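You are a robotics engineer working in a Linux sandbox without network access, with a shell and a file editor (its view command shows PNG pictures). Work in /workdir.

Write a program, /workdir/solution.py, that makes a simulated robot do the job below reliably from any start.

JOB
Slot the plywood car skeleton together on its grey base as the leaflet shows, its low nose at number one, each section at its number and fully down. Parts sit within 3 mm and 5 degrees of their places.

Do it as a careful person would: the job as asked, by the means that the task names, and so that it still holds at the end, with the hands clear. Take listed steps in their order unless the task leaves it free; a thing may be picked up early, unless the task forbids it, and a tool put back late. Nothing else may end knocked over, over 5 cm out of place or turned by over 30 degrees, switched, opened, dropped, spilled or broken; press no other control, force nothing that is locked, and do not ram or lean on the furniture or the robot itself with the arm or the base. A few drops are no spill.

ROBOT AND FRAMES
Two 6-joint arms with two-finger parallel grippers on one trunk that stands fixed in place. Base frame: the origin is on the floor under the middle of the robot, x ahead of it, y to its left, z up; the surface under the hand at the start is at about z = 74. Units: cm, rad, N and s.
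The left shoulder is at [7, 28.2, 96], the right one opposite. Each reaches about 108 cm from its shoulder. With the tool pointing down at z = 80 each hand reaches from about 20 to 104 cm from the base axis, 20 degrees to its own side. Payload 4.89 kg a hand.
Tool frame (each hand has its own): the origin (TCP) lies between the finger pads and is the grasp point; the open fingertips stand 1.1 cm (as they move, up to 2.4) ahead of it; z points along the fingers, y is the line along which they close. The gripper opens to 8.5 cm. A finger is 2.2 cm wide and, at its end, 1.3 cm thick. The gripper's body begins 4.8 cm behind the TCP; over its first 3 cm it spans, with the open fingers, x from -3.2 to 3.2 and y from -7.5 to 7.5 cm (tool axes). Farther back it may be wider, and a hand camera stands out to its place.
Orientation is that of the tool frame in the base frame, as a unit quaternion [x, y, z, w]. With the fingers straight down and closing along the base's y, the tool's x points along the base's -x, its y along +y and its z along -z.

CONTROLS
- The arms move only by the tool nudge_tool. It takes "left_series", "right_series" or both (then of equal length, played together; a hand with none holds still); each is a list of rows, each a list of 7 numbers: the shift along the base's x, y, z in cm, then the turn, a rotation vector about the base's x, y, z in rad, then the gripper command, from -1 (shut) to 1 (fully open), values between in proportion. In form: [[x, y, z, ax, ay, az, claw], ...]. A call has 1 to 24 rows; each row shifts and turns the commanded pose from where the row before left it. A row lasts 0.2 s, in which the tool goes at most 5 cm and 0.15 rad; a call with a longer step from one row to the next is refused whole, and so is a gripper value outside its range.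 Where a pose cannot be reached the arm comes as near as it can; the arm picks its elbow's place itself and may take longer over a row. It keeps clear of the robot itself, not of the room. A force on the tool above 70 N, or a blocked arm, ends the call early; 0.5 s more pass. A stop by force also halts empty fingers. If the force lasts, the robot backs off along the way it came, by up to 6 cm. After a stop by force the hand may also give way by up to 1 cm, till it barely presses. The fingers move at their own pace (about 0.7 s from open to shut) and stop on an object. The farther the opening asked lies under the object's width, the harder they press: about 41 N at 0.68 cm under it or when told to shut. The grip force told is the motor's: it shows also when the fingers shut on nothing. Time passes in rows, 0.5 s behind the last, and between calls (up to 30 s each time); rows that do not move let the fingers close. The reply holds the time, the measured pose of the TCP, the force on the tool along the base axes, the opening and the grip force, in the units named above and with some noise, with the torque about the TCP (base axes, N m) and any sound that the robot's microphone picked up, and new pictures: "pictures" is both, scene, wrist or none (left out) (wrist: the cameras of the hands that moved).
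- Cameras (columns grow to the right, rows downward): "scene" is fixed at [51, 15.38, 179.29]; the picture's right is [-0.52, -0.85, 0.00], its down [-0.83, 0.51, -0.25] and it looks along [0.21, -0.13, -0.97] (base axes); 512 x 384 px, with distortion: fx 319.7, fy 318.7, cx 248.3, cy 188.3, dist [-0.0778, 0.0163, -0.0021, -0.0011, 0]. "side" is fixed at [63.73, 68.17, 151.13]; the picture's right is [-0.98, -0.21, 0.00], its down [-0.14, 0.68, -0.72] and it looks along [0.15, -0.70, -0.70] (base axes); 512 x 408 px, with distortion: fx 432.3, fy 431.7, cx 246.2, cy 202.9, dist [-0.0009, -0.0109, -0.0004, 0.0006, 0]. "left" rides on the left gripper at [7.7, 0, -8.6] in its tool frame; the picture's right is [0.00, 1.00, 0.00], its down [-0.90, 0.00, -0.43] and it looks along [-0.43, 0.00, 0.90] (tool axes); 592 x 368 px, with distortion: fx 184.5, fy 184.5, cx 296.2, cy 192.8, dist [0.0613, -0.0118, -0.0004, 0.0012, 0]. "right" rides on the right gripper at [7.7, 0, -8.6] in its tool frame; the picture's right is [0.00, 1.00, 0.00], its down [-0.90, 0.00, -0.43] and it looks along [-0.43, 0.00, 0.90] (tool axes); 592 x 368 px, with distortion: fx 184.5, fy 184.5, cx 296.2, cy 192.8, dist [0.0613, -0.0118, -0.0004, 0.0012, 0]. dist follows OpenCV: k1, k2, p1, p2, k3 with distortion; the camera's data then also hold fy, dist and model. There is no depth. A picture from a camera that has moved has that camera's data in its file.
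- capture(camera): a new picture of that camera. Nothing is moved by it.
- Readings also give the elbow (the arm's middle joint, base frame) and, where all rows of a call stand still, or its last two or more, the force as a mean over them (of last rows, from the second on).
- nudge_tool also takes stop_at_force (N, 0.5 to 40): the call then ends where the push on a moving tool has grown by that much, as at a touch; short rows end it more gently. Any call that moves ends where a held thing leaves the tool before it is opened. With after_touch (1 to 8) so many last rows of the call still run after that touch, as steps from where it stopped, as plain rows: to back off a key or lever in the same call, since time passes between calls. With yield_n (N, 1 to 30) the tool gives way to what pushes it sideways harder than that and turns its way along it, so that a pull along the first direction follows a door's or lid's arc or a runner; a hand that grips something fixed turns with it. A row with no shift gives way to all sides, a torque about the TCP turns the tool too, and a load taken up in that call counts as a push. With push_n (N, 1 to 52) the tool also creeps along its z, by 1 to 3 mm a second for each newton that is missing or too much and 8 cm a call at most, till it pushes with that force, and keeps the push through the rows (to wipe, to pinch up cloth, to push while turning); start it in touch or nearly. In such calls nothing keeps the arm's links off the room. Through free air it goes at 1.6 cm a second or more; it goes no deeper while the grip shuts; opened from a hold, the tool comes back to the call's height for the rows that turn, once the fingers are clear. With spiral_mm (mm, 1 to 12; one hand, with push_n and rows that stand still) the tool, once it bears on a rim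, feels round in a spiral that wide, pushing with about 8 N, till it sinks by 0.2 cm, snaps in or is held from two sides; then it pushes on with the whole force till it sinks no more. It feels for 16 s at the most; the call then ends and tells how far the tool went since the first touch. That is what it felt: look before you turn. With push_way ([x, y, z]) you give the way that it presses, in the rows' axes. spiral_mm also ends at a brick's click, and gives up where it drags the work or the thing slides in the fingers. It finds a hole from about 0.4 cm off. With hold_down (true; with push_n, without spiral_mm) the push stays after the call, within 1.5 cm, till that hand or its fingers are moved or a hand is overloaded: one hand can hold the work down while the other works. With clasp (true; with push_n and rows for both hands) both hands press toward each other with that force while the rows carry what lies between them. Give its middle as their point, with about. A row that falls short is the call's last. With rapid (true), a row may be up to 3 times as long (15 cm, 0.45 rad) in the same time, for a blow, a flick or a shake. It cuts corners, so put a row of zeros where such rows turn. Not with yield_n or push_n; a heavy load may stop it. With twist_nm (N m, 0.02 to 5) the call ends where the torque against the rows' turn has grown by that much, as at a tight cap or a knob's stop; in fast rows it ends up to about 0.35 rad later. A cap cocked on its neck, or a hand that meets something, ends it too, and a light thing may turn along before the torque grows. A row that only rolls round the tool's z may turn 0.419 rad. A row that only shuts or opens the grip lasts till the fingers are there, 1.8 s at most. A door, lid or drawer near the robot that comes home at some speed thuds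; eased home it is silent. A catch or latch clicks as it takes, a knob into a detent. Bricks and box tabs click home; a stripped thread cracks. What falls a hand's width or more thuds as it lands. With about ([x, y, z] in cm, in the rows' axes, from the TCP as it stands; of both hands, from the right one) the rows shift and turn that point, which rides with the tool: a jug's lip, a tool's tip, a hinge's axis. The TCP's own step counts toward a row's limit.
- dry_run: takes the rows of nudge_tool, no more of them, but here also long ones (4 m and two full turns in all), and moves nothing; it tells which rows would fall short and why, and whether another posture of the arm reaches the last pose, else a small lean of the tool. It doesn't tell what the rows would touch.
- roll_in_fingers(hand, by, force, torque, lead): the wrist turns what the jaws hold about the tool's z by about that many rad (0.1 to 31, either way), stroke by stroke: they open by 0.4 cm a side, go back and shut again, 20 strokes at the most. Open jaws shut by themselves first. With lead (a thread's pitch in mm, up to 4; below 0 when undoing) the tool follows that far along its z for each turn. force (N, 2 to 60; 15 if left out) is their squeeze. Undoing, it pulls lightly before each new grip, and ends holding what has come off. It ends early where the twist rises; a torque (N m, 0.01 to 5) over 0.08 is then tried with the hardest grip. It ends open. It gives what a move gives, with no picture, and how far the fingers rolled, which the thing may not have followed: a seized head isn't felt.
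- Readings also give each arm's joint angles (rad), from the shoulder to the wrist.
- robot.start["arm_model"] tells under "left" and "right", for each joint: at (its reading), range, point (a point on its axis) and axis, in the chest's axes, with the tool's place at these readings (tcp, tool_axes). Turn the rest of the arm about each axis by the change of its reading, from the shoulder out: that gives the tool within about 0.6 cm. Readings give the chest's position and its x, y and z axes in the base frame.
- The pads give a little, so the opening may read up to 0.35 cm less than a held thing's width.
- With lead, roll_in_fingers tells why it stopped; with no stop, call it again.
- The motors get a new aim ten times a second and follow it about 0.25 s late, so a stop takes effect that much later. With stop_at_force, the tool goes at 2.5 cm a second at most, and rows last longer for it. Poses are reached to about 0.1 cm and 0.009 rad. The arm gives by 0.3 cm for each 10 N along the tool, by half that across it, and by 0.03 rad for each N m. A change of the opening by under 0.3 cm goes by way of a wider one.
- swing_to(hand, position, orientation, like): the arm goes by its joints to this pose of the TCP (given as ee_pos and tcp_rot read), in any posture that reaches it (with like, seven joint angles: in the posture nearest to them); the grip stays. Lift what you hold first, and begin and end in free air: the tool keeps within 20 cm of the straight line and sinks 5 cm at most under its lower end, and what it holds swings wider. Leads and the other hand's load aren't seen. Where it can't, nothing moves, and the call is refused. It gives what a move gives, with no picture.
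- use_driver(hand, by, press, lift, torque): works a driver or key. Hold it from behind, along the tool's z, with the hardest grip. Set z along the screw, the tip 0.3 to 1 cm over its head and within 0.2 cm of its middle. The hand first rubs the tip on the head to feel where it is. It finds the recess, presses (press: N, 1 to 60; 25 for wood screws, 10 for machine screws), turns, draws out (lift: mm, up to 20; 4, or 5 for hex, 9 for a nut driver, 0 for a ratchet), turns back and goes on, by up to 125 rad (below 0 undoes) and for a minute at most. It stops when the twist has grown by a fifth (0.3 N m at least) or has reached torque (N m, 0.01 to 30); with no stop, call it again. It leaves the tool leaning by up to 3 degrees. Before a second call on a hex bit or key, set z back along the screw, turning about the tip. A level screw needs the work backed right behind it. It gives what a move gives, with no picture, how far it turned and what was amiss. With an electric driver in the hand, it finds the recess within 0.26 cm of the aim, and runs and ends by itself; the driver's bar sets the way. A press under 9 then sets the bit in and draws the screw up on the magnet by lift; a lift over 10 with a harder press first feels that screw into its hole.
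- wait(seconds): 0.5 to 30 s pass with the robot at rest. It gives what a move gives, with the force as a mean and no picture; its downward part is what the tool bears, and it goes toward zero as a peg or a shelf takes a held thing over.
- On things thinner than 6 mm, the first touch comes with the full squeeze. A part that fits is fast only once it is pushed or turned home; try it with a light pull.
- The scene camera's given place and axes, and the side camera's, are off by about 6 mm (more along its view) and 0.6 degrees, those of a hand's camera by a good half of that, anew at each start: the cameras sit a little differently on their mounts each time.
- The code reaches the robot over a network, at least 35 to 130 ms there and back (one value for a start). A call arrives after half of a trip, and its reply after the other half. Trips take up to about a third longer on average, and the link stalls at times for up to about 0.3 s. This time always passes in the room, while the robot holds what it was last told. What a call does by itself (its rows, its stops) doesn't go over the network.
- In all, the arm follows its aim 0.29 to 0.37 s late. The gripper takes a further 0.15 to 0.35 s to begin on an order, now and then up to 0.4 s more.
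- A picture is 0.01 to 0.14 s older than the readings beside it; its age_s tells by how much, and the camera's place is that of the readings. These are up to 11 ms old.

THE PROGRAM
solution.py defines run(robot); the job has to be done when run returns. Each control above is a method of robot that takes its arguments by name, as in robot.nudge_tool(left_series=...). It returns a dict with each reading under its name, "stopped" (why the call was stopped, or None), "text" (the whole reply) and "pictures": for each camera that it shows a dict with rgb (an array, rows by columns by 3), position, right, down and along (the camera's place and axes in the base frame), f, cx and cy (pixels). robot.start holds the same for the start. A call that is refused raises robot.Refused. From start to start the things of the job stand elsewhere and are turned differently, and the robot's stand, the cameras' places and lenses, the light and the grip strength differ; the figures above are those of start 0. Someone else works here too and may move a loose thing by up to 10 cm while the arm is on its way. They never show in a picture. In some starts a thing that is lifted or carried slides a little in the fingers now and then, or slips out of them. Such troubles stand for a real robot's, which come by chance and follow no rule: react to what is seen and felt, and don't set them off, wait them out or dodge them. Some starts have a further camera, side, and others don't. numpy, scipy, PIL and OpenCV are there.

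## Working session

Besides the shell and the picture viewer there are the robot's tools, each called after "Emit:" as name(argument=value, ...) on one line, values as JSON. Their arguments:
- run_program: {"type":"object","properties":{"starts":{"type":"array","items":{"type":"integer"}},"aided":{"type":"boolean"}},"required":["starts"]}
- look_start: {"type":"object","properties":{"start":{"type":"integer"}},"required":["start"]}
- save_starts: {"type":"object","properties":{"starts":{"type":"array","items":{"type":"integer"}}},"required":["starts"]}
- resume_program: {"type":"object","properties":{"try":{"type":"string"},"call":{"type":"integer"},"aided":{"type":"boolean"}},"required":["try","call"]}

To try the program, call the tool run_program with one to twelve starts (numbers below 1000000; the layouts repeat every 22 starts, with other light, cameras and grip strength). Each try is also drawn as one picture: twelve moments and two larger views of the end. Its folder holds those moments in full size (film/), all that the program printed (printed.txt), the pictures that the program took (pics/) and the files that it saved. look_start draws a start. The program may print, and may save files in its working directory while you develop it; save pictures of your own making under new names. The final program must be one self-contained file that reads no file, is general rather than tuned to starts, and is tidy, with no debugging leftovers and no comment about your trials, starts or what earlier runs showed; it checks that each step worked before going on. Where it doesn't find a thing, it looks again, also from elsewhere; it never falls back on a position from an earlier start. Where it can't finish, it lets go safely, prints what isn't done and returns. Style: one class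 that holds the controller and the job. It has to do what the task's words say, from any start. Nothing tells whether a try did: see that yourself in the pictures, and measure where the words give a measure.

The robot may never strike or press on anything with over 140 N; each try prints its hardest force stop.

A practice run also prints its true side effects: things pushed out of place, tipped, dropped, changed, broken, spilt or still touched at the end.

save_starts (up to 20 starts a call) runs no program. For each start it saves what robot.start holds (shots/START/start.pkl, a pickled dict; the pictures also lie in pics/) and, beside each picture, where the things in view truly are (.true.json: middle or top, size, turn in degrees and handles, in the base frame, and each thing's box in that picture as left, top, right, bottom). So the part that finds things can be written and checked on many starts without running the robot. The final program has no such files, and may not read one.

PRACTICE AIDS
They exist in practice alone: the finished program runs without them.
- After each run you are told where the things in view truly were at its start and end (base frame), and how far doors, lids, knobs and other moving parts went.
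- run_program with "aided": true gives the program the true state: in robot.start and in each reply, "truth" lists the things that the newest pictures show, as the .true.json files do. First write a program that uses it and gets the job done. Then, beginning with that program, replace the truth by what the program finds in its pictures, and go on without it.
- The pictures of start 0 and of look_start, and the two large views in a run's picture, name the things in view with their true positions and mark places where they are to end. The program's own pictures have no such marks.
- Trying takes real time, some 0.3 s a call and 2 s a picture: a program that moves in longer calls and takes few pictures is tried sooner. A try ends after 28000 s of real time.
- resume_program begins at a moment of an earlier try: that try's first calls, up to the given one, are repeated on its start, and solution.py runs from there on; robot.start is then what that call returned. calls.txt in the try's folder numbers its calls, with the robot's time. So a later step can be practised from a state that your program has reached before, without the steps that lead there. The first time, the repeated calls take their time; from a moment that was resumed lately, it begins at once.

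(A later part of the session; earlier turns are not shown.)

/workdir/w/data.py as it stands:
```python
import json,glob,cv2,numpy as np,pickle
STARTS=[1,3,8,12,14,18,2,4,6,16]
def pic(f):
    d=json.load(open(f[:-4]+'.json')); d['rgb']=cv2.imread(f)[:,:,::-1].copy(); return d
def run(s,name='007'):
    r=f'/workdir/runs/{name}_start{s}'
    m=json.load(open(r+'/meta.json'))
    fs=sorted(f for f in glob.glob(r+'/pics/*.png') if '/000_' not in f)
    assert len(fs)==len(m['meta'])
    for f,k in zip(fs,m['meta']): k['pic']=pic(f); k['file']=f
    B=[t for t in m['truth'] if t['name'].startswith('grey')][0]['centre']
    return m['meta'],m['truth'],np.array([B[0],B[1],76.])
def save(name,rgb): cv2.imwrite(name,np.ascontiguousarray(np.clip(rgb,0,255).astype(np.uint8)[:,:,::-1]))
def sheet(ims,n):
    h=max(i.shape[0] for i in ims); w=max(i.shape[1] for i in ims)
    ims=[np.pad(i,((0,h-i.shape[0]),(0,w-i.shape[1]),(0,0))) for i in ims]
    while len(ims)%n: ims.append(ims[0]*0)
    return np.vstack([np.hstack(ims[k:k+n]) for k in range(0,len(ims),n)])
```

```bash
cd /workdir; cat src/f_lost.py src/g_plan.py; cat src/z_dev.py; cat mk.sh
```

```text
# ------------------------------------------------- finding a plate in any pose

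GRAIN = 0.35
DISC_DROP, DISC_RADIUS = 1.3, 0.9


def edge_tensors(view):
    """For each pixel a tensor T, such that t T t is high where an edge along the direction t shows there."""
    logs = cv2.GaussianBlur(np.log(view.image + 20), None, 0.7)
    rises = np.gradient(logs, axis=1) + 1j * np.gradient(logs, axis=0)
    doubled = np.sum(rises ** 2, 2)
    strength, angle = np.sqrt(np.abs(doubled)).astype(np.float32), np.angle(doubled) / 2
    weight = np.clip(strength / 0.05 - 0.3, 0, 1) * (strength / (cv2.dilate(strength, np.ones((3, 3))) + 1e-6)) ** 4
    rows, columns = np.indices(angle.shape)
    rays = unit(np.dstack([(np.dstack([columns, rows]) - view.centre) / view.focal, np.ones_like(angle)]))
    across = unit(np.cross(rays, np.dstack([-np.sin(angle), np.cos(angle), 0 * angle])))
    along, across = np.cross(across, rays) @ view.pose[:3, :3].T, across @ view.pose[:3, :3].T
    tensors = (weight * view.free)[..., None] * (pair_products(along) - pair_products(across))
    return cv2.GaussianBlur(tensors.astype(np.float32), None, 1.0)


def pair_products(vectors):
    """The products of the parts of vectors, scaled so that two such rows multiply to the squared dot product."""
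    return np.concatenate([vectors ** 2, 2 ** 0.5 * vectors * np.roll(vectors, 1, -1)], -1)


def disc_likeness(view, colour):
    """For each pixel, how much it looks like a small patch of a colour on plywood."""
    logs = np.log(view.image + 20)
    wanted = np.log(colour + 20) - np.log(CUT_EDGE + 20)
    change = cv2.GaussianBlur(logs, None, 1.5) - np.log(cv2.medianBlur(view.image.astype(np.uint8), 25) + 20.0)
    miss = change - 0.8 * wanted
    scale = np.hypot(norm(chroma(wanted)), 0.3 * wanted.mean())
    return np.clip(1 - np.hypot(norm(chroma(miss), axis=2), 0.3 * miss.mean(2)) / scale / 0.8, 0, 1).astype(np.float32)


def evidence(views, plates, colour, cells):
    """What the views show in each cell that the known plates do not explain: edge tensors, and the colour."""
    rims = np.concatenate([carry(plate.pose, plate.points) for plate in plates] + [np.zeros((0, 3))])
    total, count = np.zeros(cells.shape[:-1] + (7,), np.float32), np.full(cells.shape[:-1], 2.0, np.float32)
    for view in views:
        fresh = altered(view, free=view.free * (depth_map(view, rims, 5) == FAR))
        patches = 0 * view.free if colour is None else disc_likeness(view, colour)
        local = carry(inv(view.pose), cells).astype(np.float32)
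        places = pixels(view, local)
        shown = in_sight(fresh, places, norm(local, axis=-1))
        total[shown] += sample(np.dstack([edge_tensors(fresh), patches]), places[shown])
        count += shown
    return total / count[..., None]


def search_plate(views, kit, plate, others):
    """Likely poses of a plate that is somewhere on the table, the best first.

    Poses are drawn at random around its last known one, and then climb up the evidence.
    """
    random = np.random.default_rng(int(views[-1].image.sum()))
    ranges = (np.arange(low, high, GRAIN) for low, high in carry(kit, [(-14, -28, -2.8), (34, 42, 17)]).T)
    cells = np.stack(np.meshgrid(*ranges, indexing="ij"), -1)
    local = carry(inv(kit), cells)
    buried = local[..., 2] < support(local) - 0.3
    field = evidence(views, others, plate.colour, cells)
    anchor = (plate.tops.max() / 2 if plate.colour is None else plate.tops.max() - DISC_DROP) * UP
    every = len(plate.points) // 70
    points, along = plate.points[::every] - anchor, plate.along[::every]

    def scores(table, axes, places):
        def at(spots):
            index = np.round((spots - cells[0, 0, 0]) / GRAIN).astype(np.int32)
            return table[np.ravel_multi_index(np.moveaxis(index, -1, 0), buried.shape, mode="clip")]

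        frames = axes.transpose(0, 2, 1)
        tensors = at(points @ frames + places[:, None])[..., :6]
        return np.einsum("nkc,nkc->n", tensors, pair_products(along @ frames)) / len(points) + 0.3 * at(places)[:, 6]

    shifts, turns = ((14, 2.5, 5), (1.5, 0.06, 0.12)) if plate.colour is None else ((18, 18, 8), (9, 9, 9))
    middle = (*carry(plate.pose, anchor)[:2], kit[2, 3] + 4)
    chance = np.exp(-0.5 * np.sum(((cells - middle) / shifts) ** 2, -1)) * ~buried
    chance = (chance * (1.0 if plate.colour is None else field[..., 6] ** 4 + 1e-12)).ravel()
    places = cells.reshape(-1, 3)[random.choice(len(chance), 60000, p=chance / chance.sum())]
    axes = plate.pose[:3, :3] @ Rotation.from_euler("xyz", random.normal(0, turns, (len(places), 3))).as_matrix()
    sway = 1.3 / np.array([plate.tops.max() / 2, plate.xs[-1], plate.xs[-1]])
    for blur, count, rounds in ((0.8, 2000, 40), (0.45, 500, 50), (0.2, 150, 60)):
        table = gaussian_filter(field, (blur / GRAIN,) * 3 + (0,)) * (1 + 3 * blur)
        table[buried, :3] = -0.5
        table = table.reshape(-1, 7)
        best = np.concatenate([scores(table, axes[k:k + 5000], places[k:k + 5000]) for k in range(0, len(axes), 5000)])
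        kept = np.argsort(-best)[:count]
        axes, places, best = axes[kept], places[kept], best[kept]
        for _ in range(rounds):
            steps = random.normal(0, blur, (count, 6)) * (random.random((count, 6)) < 0.5)
            tried = axes @ Rotation.from_rotvec(sway * steps[:, 3:]).as_matrix(), places + steps[:, :3]
            gains = scores(table, *tried)
            better = gains > best
            axes[better], places[better], best[better] = tried[0][better], tried[1][better], gains[better]
    poses = np.tile(np.eye(4), (count, 1, 1))
    poses[:, :3, :3], poses[:, :3, 3] = axes, places - axes @ anchor
    distinct = []
    for pose in poses[np.argsort(-best)]:
        if all(misfit(plate, pose, other) > 0.7 for other in distinct):
            distinct.append(pose)
    return distinct


def locate_plate(views, kit, plate, others):
    """How well the views show a plate at best, and where. Its last pose, its home and its place are tried first."""
    def best_fit(guesses):
        fits = [fit_plate(views, plate, guess, 0.6, [plate_outline]) for guess in guesses]
        return max([(mean_of_best(shares, 4) * all(norm((pose - other.pose)[:3, 3]) > 0.35 for other in others), pose)
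                    for pose, shares in fits], key=first)

    fit = best_fit([plate.pose] + [match_crest(views, plate, [holder])[1] for holder in kit @ [plate.home, plate.seats[0]]])
    return fit if fit[0] > 0.72 else max(fit, best_fit(search_plate(views, kit, plate, others)[:8]), key=first)


# ------------------------------------------------------------ choosing grips

PLY_GAPE, PASSING_GAPE, WHEEL_GAPE, WHEEL_RELEASE = 1.1, 2.6, 7.2, 6.3
STANDOFF, PASSING_STANDOFF = 2.8, 9.0
HANDOVER_COST = 14.0
MEETING_PLACE = (62.0, 0.0, 110.0)


def parked(hand):
    return shift(52, 46 * SIDE[hand], 102) @ DOWN


def way_out(pose):
    """The steepest way up within the plane between the pads."""
    return unit(UP - pose[2, 1] * pose[:3, 1])


def cheapest(options, further_cost):
    """The least cost and its option among (cost, option) pairs, when a further cost is added to each."""
    best = np.inf, None
    for cost, option in sorted(options, key=first):
        if cost >= best[0]:
            break
        best = min(best, (cost + further_cost(option), option), key=first)
    return best


def reach_cost(arm, pose):
    spare = min(posture(arm, pose)[0], posture(arm, shift(z=2) @ pose)[0])
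    return np.inf if spare < 0.1 else 1.5 * max(0.0, 3.0 - spare)


def gap_cost(gap, wanted):
    return np.inf if gap < 0.08 else 6 * max(0.0, 1 - gap / wanted) ** 2


def room_cost(clouds, solids, wanted):
    """The cost of the least gap between the clouds and the solids, given the gap that is wanted."""
    cloud = np.concatenate(clouds)
    cloud, least = cloud[cloud[:, 2] - cloud[:, 3] < BASE_TOP + 16], wanted
    for solid in solids:
        if least > 0:
            least = np.min(gaps(solid, cloud[:, :3]) - cloud[:, 3], initial=least)
    return gap_cost(least, wanted)


def meeting_cost(cloud, other, wanted):
    """The cost of the least gap between two clouds, given the gap that is wanted."""
    return gap_cost(np.min(cdist(cloud[:, :3], other[:, :3]) - cloud[:, 3:] - other[:, 3]) - 0.4, wanted)


def repeat_cost(failures, pose):
    """The cost of trying a pose like one at which the fingers have failed."""
    return sum(4.0 for other in failures if norm((pose - other) * (4, 4, 4, 1)) < 2.5)


def pinches(plate, skews):
    """Ways to pinch a plate at its rim; skews are angles between it and the pads before they shut.

    pick is the tool's pose in the plate's frame before the pads shut, grip is the one after.
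    """
    places = np.arange(-14.7, 14.8, 4.2) if plate.colour is None else (0, -1.5, 1.5, -4.5, 4.5)
    rims = [shift(x, 0, np.interp(x, plate.xs, plate.tops)) for x in places] + [shift(x) @ DOWN for x in places]
    rims += [shift(side * plate.xs[-1], 0, 4.0) @ turn("y", 90 * side) for side in (1, -1)]
    for lean, flip, depth in product(range(-60, 61, 10), (0, 180), (2.2, 1.6, 1.0)):
        tool = shift(z=-depth / 2) @ turn("y", lean) @ turn("z", flip) @ DOWN @ shift(z=-fingertips(2 * HALF_PLY))
        for skew in skews:
            pick, grip = (shift(z=-depth / 2) @ turn("x", angle) @ tool for angle in (skew, 0))
            cost = abs(lean) / 25 + (2.2 - depth) ** 2 + 3 * min(abs(skew), 3) + abs(skew) / 8
            for rim in rims:
                yield SimpleNamespace(cost=cost + 0.25 * abs(rim[0, 3]), pick=rim @ pick, grip=rim @ grip,
                                      width=2 * HALF_PLY, gape=PLY_GAPE + round(abs(skew) / 20))


def spans(plate):
    """Ways to take a lying plate between its foot and its top edge, where it is narrow enough."""
    places = (14.7, 10.5) if plate.colour is None else (0,)
    for x, side, flip, depth in product(places, (90, -90), (0, 180), (0.0, 0.8)):
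        width = np.interp(x - 1.1, plate.xs, plate.tops)
        grip = (shift(x, 0, width / 2) @ turn("x", side) @ turn("z", flip) @ DOWN
                @ shift(z=HALF_PLY + depth - fingertips(width)))
        if width < FULL_OPENING - 0.6:
            yield SimpleNamespace(cost=1 - depth, pick=grip, grip=grip, width=width, gape=min(width + 1.4, FULL_OPENING))


def plan_insertion(arm, solids, plate, goals, grip):
    """The cost of the best of the goals for a plate that is held with a grip, and that goal."""
    def crowding(goal):
        return room_cost([arm_cloud(arm, goal @ grip, PLY_GAPE)], [altered(plate, pose=goal)] + solids, 0.35)

    return cheapest([(reach_cost(arm, goal @ grip), goal) for goal in goals], crowding)


def plan_plate(arms, solids, plate, goals, failures):
    """The best hand, hold and goal for a plate at rest, or None. With no goal it is to change hands first."""
    options = []
    for hold in [*pinches(plate, (0, 1.5, -1.5, 3, -3, 20, -20, 40, -40)), *spans(plate)]:
        pick = plate.pose @ hold.pick
        for hand in HANDS if pick[2, 2] < -0.4 else ():
            arm = arms[hand]
            cost = hold.cost + reach_cost(arm, pick) + repeat_cost(failures, pick)
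            if cost < np.inf:
                options.append((cost + HANDOVER_COST, altered(hold, hand=hand, goal=None)))
                options += [(cost + reach_cost(arm, goal @ hold.grip), altered(hold, hand=hand, goal=goal))
                            for goal in goals if hold.grip[2, 2] < -0.4]

    def crowding(plan):
        arm, pick = arms[plan.hand], plate.pose @ plan.pick
        above = shift(*STANDOFF * way_out(pick)) @ pick
        cost = room_cost([arm_cloud(arm, pick, plan.gape)], [plate] + solids, 0.35)
        if cost < np.inf:
            others = [hand_cloud(pick, plan.width)] + [hand_cloud(shift(z=z) @ above, plan.gape) for z in (0, 3)]
            cost = max(cost, room_cost(others, solids, 0.35))
        if cost < np.inf and plan.goal is not None:
            end = plan.goal @ plan.grip
            cost += room_cost([arm_cloud(arm, end, PLY_GAPE)], [altered(plate, pose=plan.goal)] + solids, 0.35)
            cost += 0.1 * abs(posture(arm, pick)[1] - posture(arm, end)[1])
        return cost

    return cheapest(options, crowding)[1]


def plan_handover(arms, solids, plate, goals, giver, opening):
    """The other hand's grip on a held plate, the plate's pose in the air for it, and its goal; or None."""
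    taker = OTHER[giver]
    holding, giving = hand_cloud(inv(plate.held), opening), inv(plate.held)

    def suitability(hold):
        cost, hold.goal = plan_insertion(arms[taker], solids, plate, goals, hold.grip)
        return cost + meeting_cost(holding, hand_cloud(hold.grip, PASSING_GAPE), 3.0) if cost < np.inf else cost

    plan = cheapest([(hold.cost + 6 * (hold.grip[:3, 2] @ giving[:3, 2]) ** 2, hold)
                     for hold in pinches(plate, (0,)) if hold.grip[2, 2] < -0.4], suitability)[1]
    if plan is None:
        return None
    grips, openings = {giver: giving, taker: plan.grip}, {giver: FULL_OPENING, taker: PASSING_GAPE}

    def crowding(pose):
        cost, sheet = 0.0, np.c_[carry(pose, plate.face[::40]), np.zeros(len(plate.face[::40]))]
        for hand, still in OTHER.items():
            obstacles = np.r_[arm_cloud(arms[still], pose @ grips[still], openings[still])[::-3], sheet]
            way = between(arms[hand], parked(hand), pose @ grips[hand] @ shift(z=-PASSING_STANDOFF), 8.0, 0.4)
            cost += max(meeting_cost(arm_cloud(arms[hand], step, openings[hand])[::-3], obstacles, 5.0)
                        + reach_cost(arms[hand], step) for step in way)
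        links = [arm_cloud(arms[hand], pose @ grips[hand], openings[hand]) for hand in HANDS]
        return cost + meeting_cost(*(cloud[cloud[:, 3] == ARM_RADIUS] for cloud in links), 10.0)

    middle = shift(*-(giving + plan.grip)[:3, 3] / 2)
    poses = [shift(*MEETING_PLACE) @ twist(vector) @ middle for vector in Rotation.random(3000, 0).as_rotvec()]
    plan.pose = cheapest([(sum(reach_cost(arms[hand], tool) + 4 * (1 + tool[2, 2]) ** 2 + 4 * SIDE[hand] * tool[1, 2] + 4
                               for hand in HANDS for tool in [pose @ grips[hand]]), pose)
                          for pose in poses if all((pose @ grip)[2, 2] < 0 for grip in grips.values())], crowding)[1]
    return None if plan.pose is None else plan


def wheel_grips(lying):
    """Ways to take a wheel across its tread: their costs and the tool's poses in its frame."""
    for flip in (90, -90):
        straight = turn("z", flip) @ DOWN
        if lying:
            for pitch, side in product((40, 50, 60, 70), (1, -1)):
                leaning = turn("x", side * pitch) @ straight
                corners = carry(leaning, [(x, 0, fingertips(2 * RADIUS)) for x in (1.1, -1.1)])
                lowest = corners[np.argmax(side * corners[:, 1])]
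                yield 1 + pitch / 40, shift(*(0.5 * side * AXLE - lowest)) @ leaning
        else:
            for pitch, back in product(range(-40, 41, 10), (0.4, 1.1)):
                yield abs(pitch) / 25 + back, turn("x", pitch) @ straight @ shift(z=-back)


def wheel_approach(arm, solids, wheel, grip, gape, failures=()):
    """The cost of the best way to bring a grip onto a wheel at rest, and the wheel's frame for it."""
    def crowding(frame):
        pose = frame @ grip
        cost = room_cost([arm_cloud(arm, pose, gape), hand_cloud(pose, 2 * RADIUS)], solids, 0.7)
        sight = np.linspace(carry(pose, CAMERA_PLACE) + 6 * UP, wheel[:3, 3] + UP, 60)
        return cost + any(gaps(solid, sight).min() < 0 for solid in solids) if cost < np.inf else cost

    rolls = [(0, roll) for roll in range(0, 360, 20)] if is_lying(wheel) else [(abs(r) / 12, r) for r in (0, -10, 10, -20, 20)]
    frames = [(cost, wheel @ turn("y", roll)) for cost, roll in rolls]
    return cheapest([(cost + reach_cost(arm, frame @ grip) + repeat_cost(failures, frame @ grip), frame)
                     for cost, frame in frames], crowding)


def plan_seating(arm, solids, seat, grip):
    """The cost of the best way to seat a wheel that is held with a grip, and the wheel's frame for it."""
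    return min((wheel_approach(arm, solids, seat @ turn("z", flip), grip, WHEEL_RELEASE) for flip in (0, 180)), key=first)


def plan_wheel(arms, solids, wheels, seat, failures):
    """The best wheel, hand and grip for filling a seat, or None. A wheel close to the seat goes first."""
    seatings = {}

    def complete(plan):
        if plan.kind not in seatings:
            seatings[plan.kind] = plan_seating(arms[plan.hand], solids, seat, plan.grip)[0]
        if seatings[plan.kind] == np.inf:
            return np.inf
        others = [wheel_solid(wheel) for wheel in wheels if wheel is not plan.wheel]
        picking, plan.frame = wheel_approach(arms[plan.hand], solids + others, plan.wheel, plan.grip, WHEEL_GAPE, failures)
        return picking + seatings[plan.kind]

    options = []
    for wheel, hand in product(wheels, HANDS):
        distance = norm(wheel[:2, 3] - seat[:2, 3])
        far = np.interp(distance, (0, 8, 16, 100), (0, 1, 8, 9)) + max(0.0, -SIDE[hand] * wheel[1, 3]) / 50
        options += [(cost + far, SimpleNamespace(wheel=wheel, hand=hand, grip=grip, kind=(hand, is_lying(wheel), index)))
                    for index, (cost, grip) in enumerate(wheel_grips(is_lying(wheel)))]
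    return cheapest(options, complete)[1]


# ---- dev logging
import time as _time, traceback as _tb, json as _json, pickle as _pk
np.set_printoptions(precision=2, suppress=True, linewidth=200)
_LOG = []; _B = [None]; _N = [0]; _VIEWS = []
def _log(*a):
    _LOG.append(' '.join(str(x) for x in a))
    with open('log.txt', 'a') as f: f.write(_LOG[-1] + '\n')
def _k(P):
    Q = inv(_B[0].kit) @ P
    return f'{Q[:3,3]} x{Q[:3,0].round(2).tolist()} y{Q[:3,1].round(2).tolist()} z{Q[:3,2].round(2).tolist()}'
class _Spy:
    def __init__(s, robot): s.r = robot; s.start = robot.start; s.Refused = robot.Refused
    def __getattr__(s, name):
        f = getattr(s.r, name)
        def g(**k):
            _N[0] += 1
            r = f(**k)
            if name == 'capture':
                _log(f'#{_N[0]} capture {k["camera"]}')
                s.truth = r.get('truth')
                return r
            hs = [h for h in HANDS if h + '_series' in k] or [_B[0].holder() or 'left']
            h = hs[0]; rows = np.array(k.get(h + '_series', [[0] * 7]))
            ex = [l[:170] for l in r['text'].split('\n') if not l.startswith(('left_', 'right_', 'chest', 'time', 'truth')) and 'joints allow' not in l]
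            o = {a: b for a, b in k.items() if 'series' not in a}
            _log(f'#{_N[0]} t{r["time"]:.0f} {h[0].upper()} n{len(rows)} d{rows[:,:3].sum(0)} r{norm(rows[:,3:6].sum(0)):.3f} g{(rows[-1,6]+1)*4.25:.1f} {o or ""} -> {carry(inv(_B[0].kit), r[h+"_ee_pos"])} F{r.get(h+"_mean force",r[h+"_wrist_force"])} T{r[h+"_ft_torque"]} o{r[h+"_opening"]} {r[h+"_grip_force"]}N', *ex)
            return r
        return g
_OV = [0]
def _overlay(views, outline, frames, tag):
    for v, fr in list(zip(views, frames))[:3]:
        e = outline(inv(fr)[:3, 3]); p = pixels(v, carry(fr, e[:, 0]))
        if not np.isfinite(p).all(): continue
        H, W = v.image.shape[:2]
        lo = np.clip(p.min(0) - 25, 0, (W - 40, H - 40)).astype(int); hi = np.maximum(np.clip(p.max(0) + 25, 0, (W, H)).astype(int), lo + 40)
        z = max(1, min(5, int(900 / (hi - lo).max())))
        im = cv2.resize(v.image[lo[1]:hi[1], lo[0]:hi[0]].astype(np.uint8), None, fx=z, fy=z, interpolation=cv2.INTER_CUBIC)
        for q in (p - lo + 0.5) * z - 0.5: cv2.circle(im, tuple(int(round(c)) for c in q), 1, (255, 0, 255), -1)
        _OV[0] += 1
        cv2.imwrite(f'ov_{_N[0]:03d}_{_OV[0]}_{tag}.jpg', im[:, :, ::-1])
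def _wrapfit(name, outl):
    f = globals()[name]
    def g(views, *a, **k):
        pose, share = f(views, *a, **k)
        vs = views if isinstance(views, list) else [views]
        guess = [x for x in a if isinstance(x, np.ndarray)][0]; d = inv(guess) @ pose
        nm = getattr(a[0], 'name', '')
        if name != 'fit_wheel' or len(vs) == 1 or share > 0.6:
            _log(f'   {name} {nm} share {np.round(1.0 * share, 2)} moved {d[:3,3]} {np.degrees(rotvec(d))}', f'misfit {misfit(a[0], pose, guess):.2f}' if nm else '', 'at', _k(pose) if name != 'fit_base' else '')
        if len(vs) <= 3 and outl: _overlay(vs, lambda eye: outl(a, eye), [inv(v.pose) @ pose for v in vs], name[4:])
        if name == 'fit_facing':
            kit, sh = fit_pose(_B[0].screened(vs), base_outline, _B[0].kit, (1.0, 1.0, 0, 0, 0, 0.03), (0.8, 0.5, 0.3, 0.2, 0.2)); d = inv(_B[0].kit) @ kit
            _log(f'     base in that view {sh} {d[:2,3]} {np.degrees(rotvec(d))[2]:.2f}')
        return pose, share
    globals()[name] = g
_wrapfit('fit_facing', lambda a, eye: plate_outline(a[0], eye))
_wrapfit('fit_plate', lambda a, eye: plate_outline(a[0], eye))
_wrapfit('fit_standing', lambda a, eye: crest_outline(a[0], eye))
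_wrapfit('fit_wheel', lambda a, eye: wheel_outline(eye))
_wrapfit('fit_base', None)
def _wrapplan(name):
    f = globals()[name]
    def g(*a, **k):
        t = _time.process_time(); p = f(*a, **k)
        if name == 'match_crest': _log(f'   match_crest {a[1].name} {p[0]:.2f}')
        elif name == 'locate_plate': _log(f'   {name} {p[0]:.2f} {_k(p[1])} ({_time.process_time()-t:.0f}s)')
        elif p is None: _log(f'   {name} None ({_time.process_time()-t:.0f}s)')
        else: _log(f'   {name} ({_time.process_time()-t:.0f}s)', *[f'{n}={np.round(v,1) if isinstance(v,float) else v}' for n, v in vars(p).items() if not isinstance(v, np.ndarray)], 'grip', p.grip[:3, 3], p.grip[:3, 2])
        return p
    globals()[name] = g
for _n in ('plan_plate', 'plan_handover', 'plan_wheel', 'locate_plate', 'match_crest'): _wrapplan(_n)
def _wrapstep(name):
    f = getattr(SkeletonBuilder, name)
    def g(self, *a, **k):
        _log('==', name, *[getattr(x, 'name', x) for x in a if not isinstance(x, (list, np.ndarray))])
        try: return f(self, *a, **k)
        except Exception as e:
            _log('!!', name, repr(e)[:200]); raise
    setattr(SkeletonBuilder, name, g)
for _n in [n for n in vars(SkeletonBuilder) if n.startswith(('place_', 'find_', 'put_', 'hand_over', 'inspect', 'survey'))]: _wrapstep(_n)
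_look = SkeletonBuilder.look
def _looked(self, camera):
    _VIEWS.append((_N[0] + 1, camera, self.opening(camera) if camera in HANDS else None)); return _look(self, camera)
SkeletonBuilder.look = _looked
def run(robot):
    _LOG.clear(); _N[0] = 0; _VIEWS.clear()
    b = _B[0] = SkeletonBuilder(_Spy(robot))
    try: b.build()
    except Exception:
        _log(_tb.format_exc()); print(_tb.format_exc()[-300:])
    finally:
        _log('kit', b.kit[:3, 3], rotvec(b.kit)[2])
        _pk.dump(dict(kit=b.kit, mounts=b.mounts, arms=b.arms, plates=b.profiles + b.sections, pockets=b.pockets, loose=b.loose_wheels, views=_VIEWS), open('state.pkl', 'wb'))
        open('log.txt', 'w').write('\n'.join(_LOG) + '\n')
        print('calls', _N[0], 'time', b.readings['time'], *[l[3:100].replace('RuntimeError', '') for l in _LOG if l.startswith(('!! place', '!! insp', '!! put', '!! surv', 'DROP'))][:10], sep=' | ')
#!/bin/sh
# mk.sh [final]
cd /workdir
if [ "$1" = final ]; then cat src/[a-y]_*.py > solution.py; else cat src/[a-z]_*.py > solution.py; fi
python3 -m py_compile solution.py && wc -l solution.py
```

```bash
cd /workdir; cat w/rundata.py w/env.py w/sub.py; ls w; ls runs/016_start12 | head -20; nproc; free -g; grep -n '^==\|^!!' runs/016_start12/log.txt | head -70
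```

```text
from env import *
import pickle
def load_run(r):
    r='/workdir/runs/'+r; st=SimpleNamespace(**pickle.load(open(r+'/state.pkl','rb')))
    fs=[f for f in sorted(glob.glob(r+'/pics/*.png')) if '/000_' not in f]; V=[]
    for f,(n,c,o) in zip(fs,st.views):
        assert c in f
        v=make_view(c,pic(f),o); v.pose=v.pose@st.mounts[c]; v.n=n; v.file=f; V.append(v)
    st.views=V; return st
import sys,glob,time; sys.path.insert(0,'/workdir/w')
from data import *
for _f in sorted(glob.glob('/workdir/src/[a-y]_*.py')): exec(compile(open(_f).read(),_f,'exec'))
np.set_printoptions(precision=3,suppress=True,linewidth=170)
def mv(k):
    c=k['cam']; return make_view(c,k['pic'],k['hands'][c][1] if c in HANDS else None)
from data import run
def sub(path, old, new, count=1):
    path='/workdir/src/'+path; s=open(path).read(); assert old in s, (path, old[:70]); open(path,'w').write(s.replace(old,new,count))
a.png
a.txt
b.png
b.txt
ba1.py
c.png
cal.pkl
data.py
drops.py
env.py
f1.pkl
f2.pkl
he0.pkl
kin.py
l1.txt
l2.txt
lib.py
m.png
m0.png
m1.png
motion.py
ov.py
rundata.py
src_v2
sub.py
t_arm.py
t_cal.py
t_disc.py
t_fix.py
t_leaf.py
t_lost.py
t_lost2.py
t_lost3.py
t_model.py
t_plan.py
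t_plan2.py
t_rack.py
t_seat.py
t_sec.py
t_sec2.py
t_w2.py
t_w3.py
t_w4.py
t_wheel.py
t_wheel2.py
up.py
calls.txt
film
film.png
log.txt
ov_036_10_standing.jpg
ov_036_11_standing.jpg
ov_036_12_standing.jpg
ov_036_13_standing.jpg
ov_036_14_standing.jpg
ov_036_1_standing.jpg
ov_036_2_standing.jpg
ov_036_3_standing.jpg
ov_036_4_standing.jpg
ov_036_5_standing.jpg
ov_036_6_standing.jpg
ov_036_7_standing.jpg
ov_036_8_standing.jpg
ov_036_9_standing.jpg
ov_038_15_standing.jpg
ov_045_16_facing.jpg
2
               total        used        free      shared  buff/cache   available
Mem:               3           0           3           0           0           3
Swap:              0           0           0
1:== survey
2:== find_base
57:== find_wheels
62:== place_plate the far side profile
95:== place_plate the near side profile
128:== inspect
157:== find_wheels
166:== place_wheel the far front wheel
202:== place_wheel the far rear wheel
231:== place_wheel the near front wheel
265:== place_wheel the near rear wheel
298:== inspect
320:== find_wheels
342:== find_wheels
348:== place_wheel the far front wheel
350:!! place_wheel RuntimeError('no wheel was found within reach')
351:== place_wheel the far front wheel
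352:== inspect
379:== find_wheels
394:== find_wheels
401:!! place_wheel RuntimeError('no wheel was found within reach')
402:== place_wheel the far front wheel
403:== inspect
430:== find_wheels
445:== find_wheels
452:!! place_wheel RuntimeError('no wheel was found within reach')
453:== place_wheel the far front wheel
454:== inspect
481:== find_wheels
496:== find_wheels
503:!! place_wheel RuntimeError('no wheel was found within reach')
504:== place_wheel the far front wheel
505:== inspect
532:== find_wheels
547:== find_wheels
553:!! place_wheel RuntimeError('no wheel was found within reach')
554:== put_back
555:== place_wheel the far rear wheel
557:!! place_wheel RuntimeError('no wheel was found within reach')
558:== place_wheel the far rear wheel
559:== inspect
586:== find_wheels
600:== find_wheels
606:!! place_wheel RuntimeError('no wheel was found within reach')
607:== place_wheel the far rear wheel
608:== inspect
635:== find_wheels
649:== find_wheels
655:!! place_wheel RuntimeError('no wheel was found within reach')
656:== place_wheel the far rear wheel
657:== inspect
684:== find_wheels
698:== find_wheels
704:!! place_wheel RuntimeError('no wheel was found within reach')
705:== place_wheel the far rear wheel
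706:== inspect
733:== find_wheels
747:== find_wheels
753:!! place_wheel RuntimeError('no wheel was found within reach')
754:== put_back
755:== inspect
782:== find_wheels
796:== find_wheels
801:== place_wheel the far front wheel
802:== inspect
829:== find_wheels
843:== find_wheels
849:!! place_wheel RuntimeError('no wheel was found within reach')
850:== place_wheel the far front wheel
851:== inspect
```

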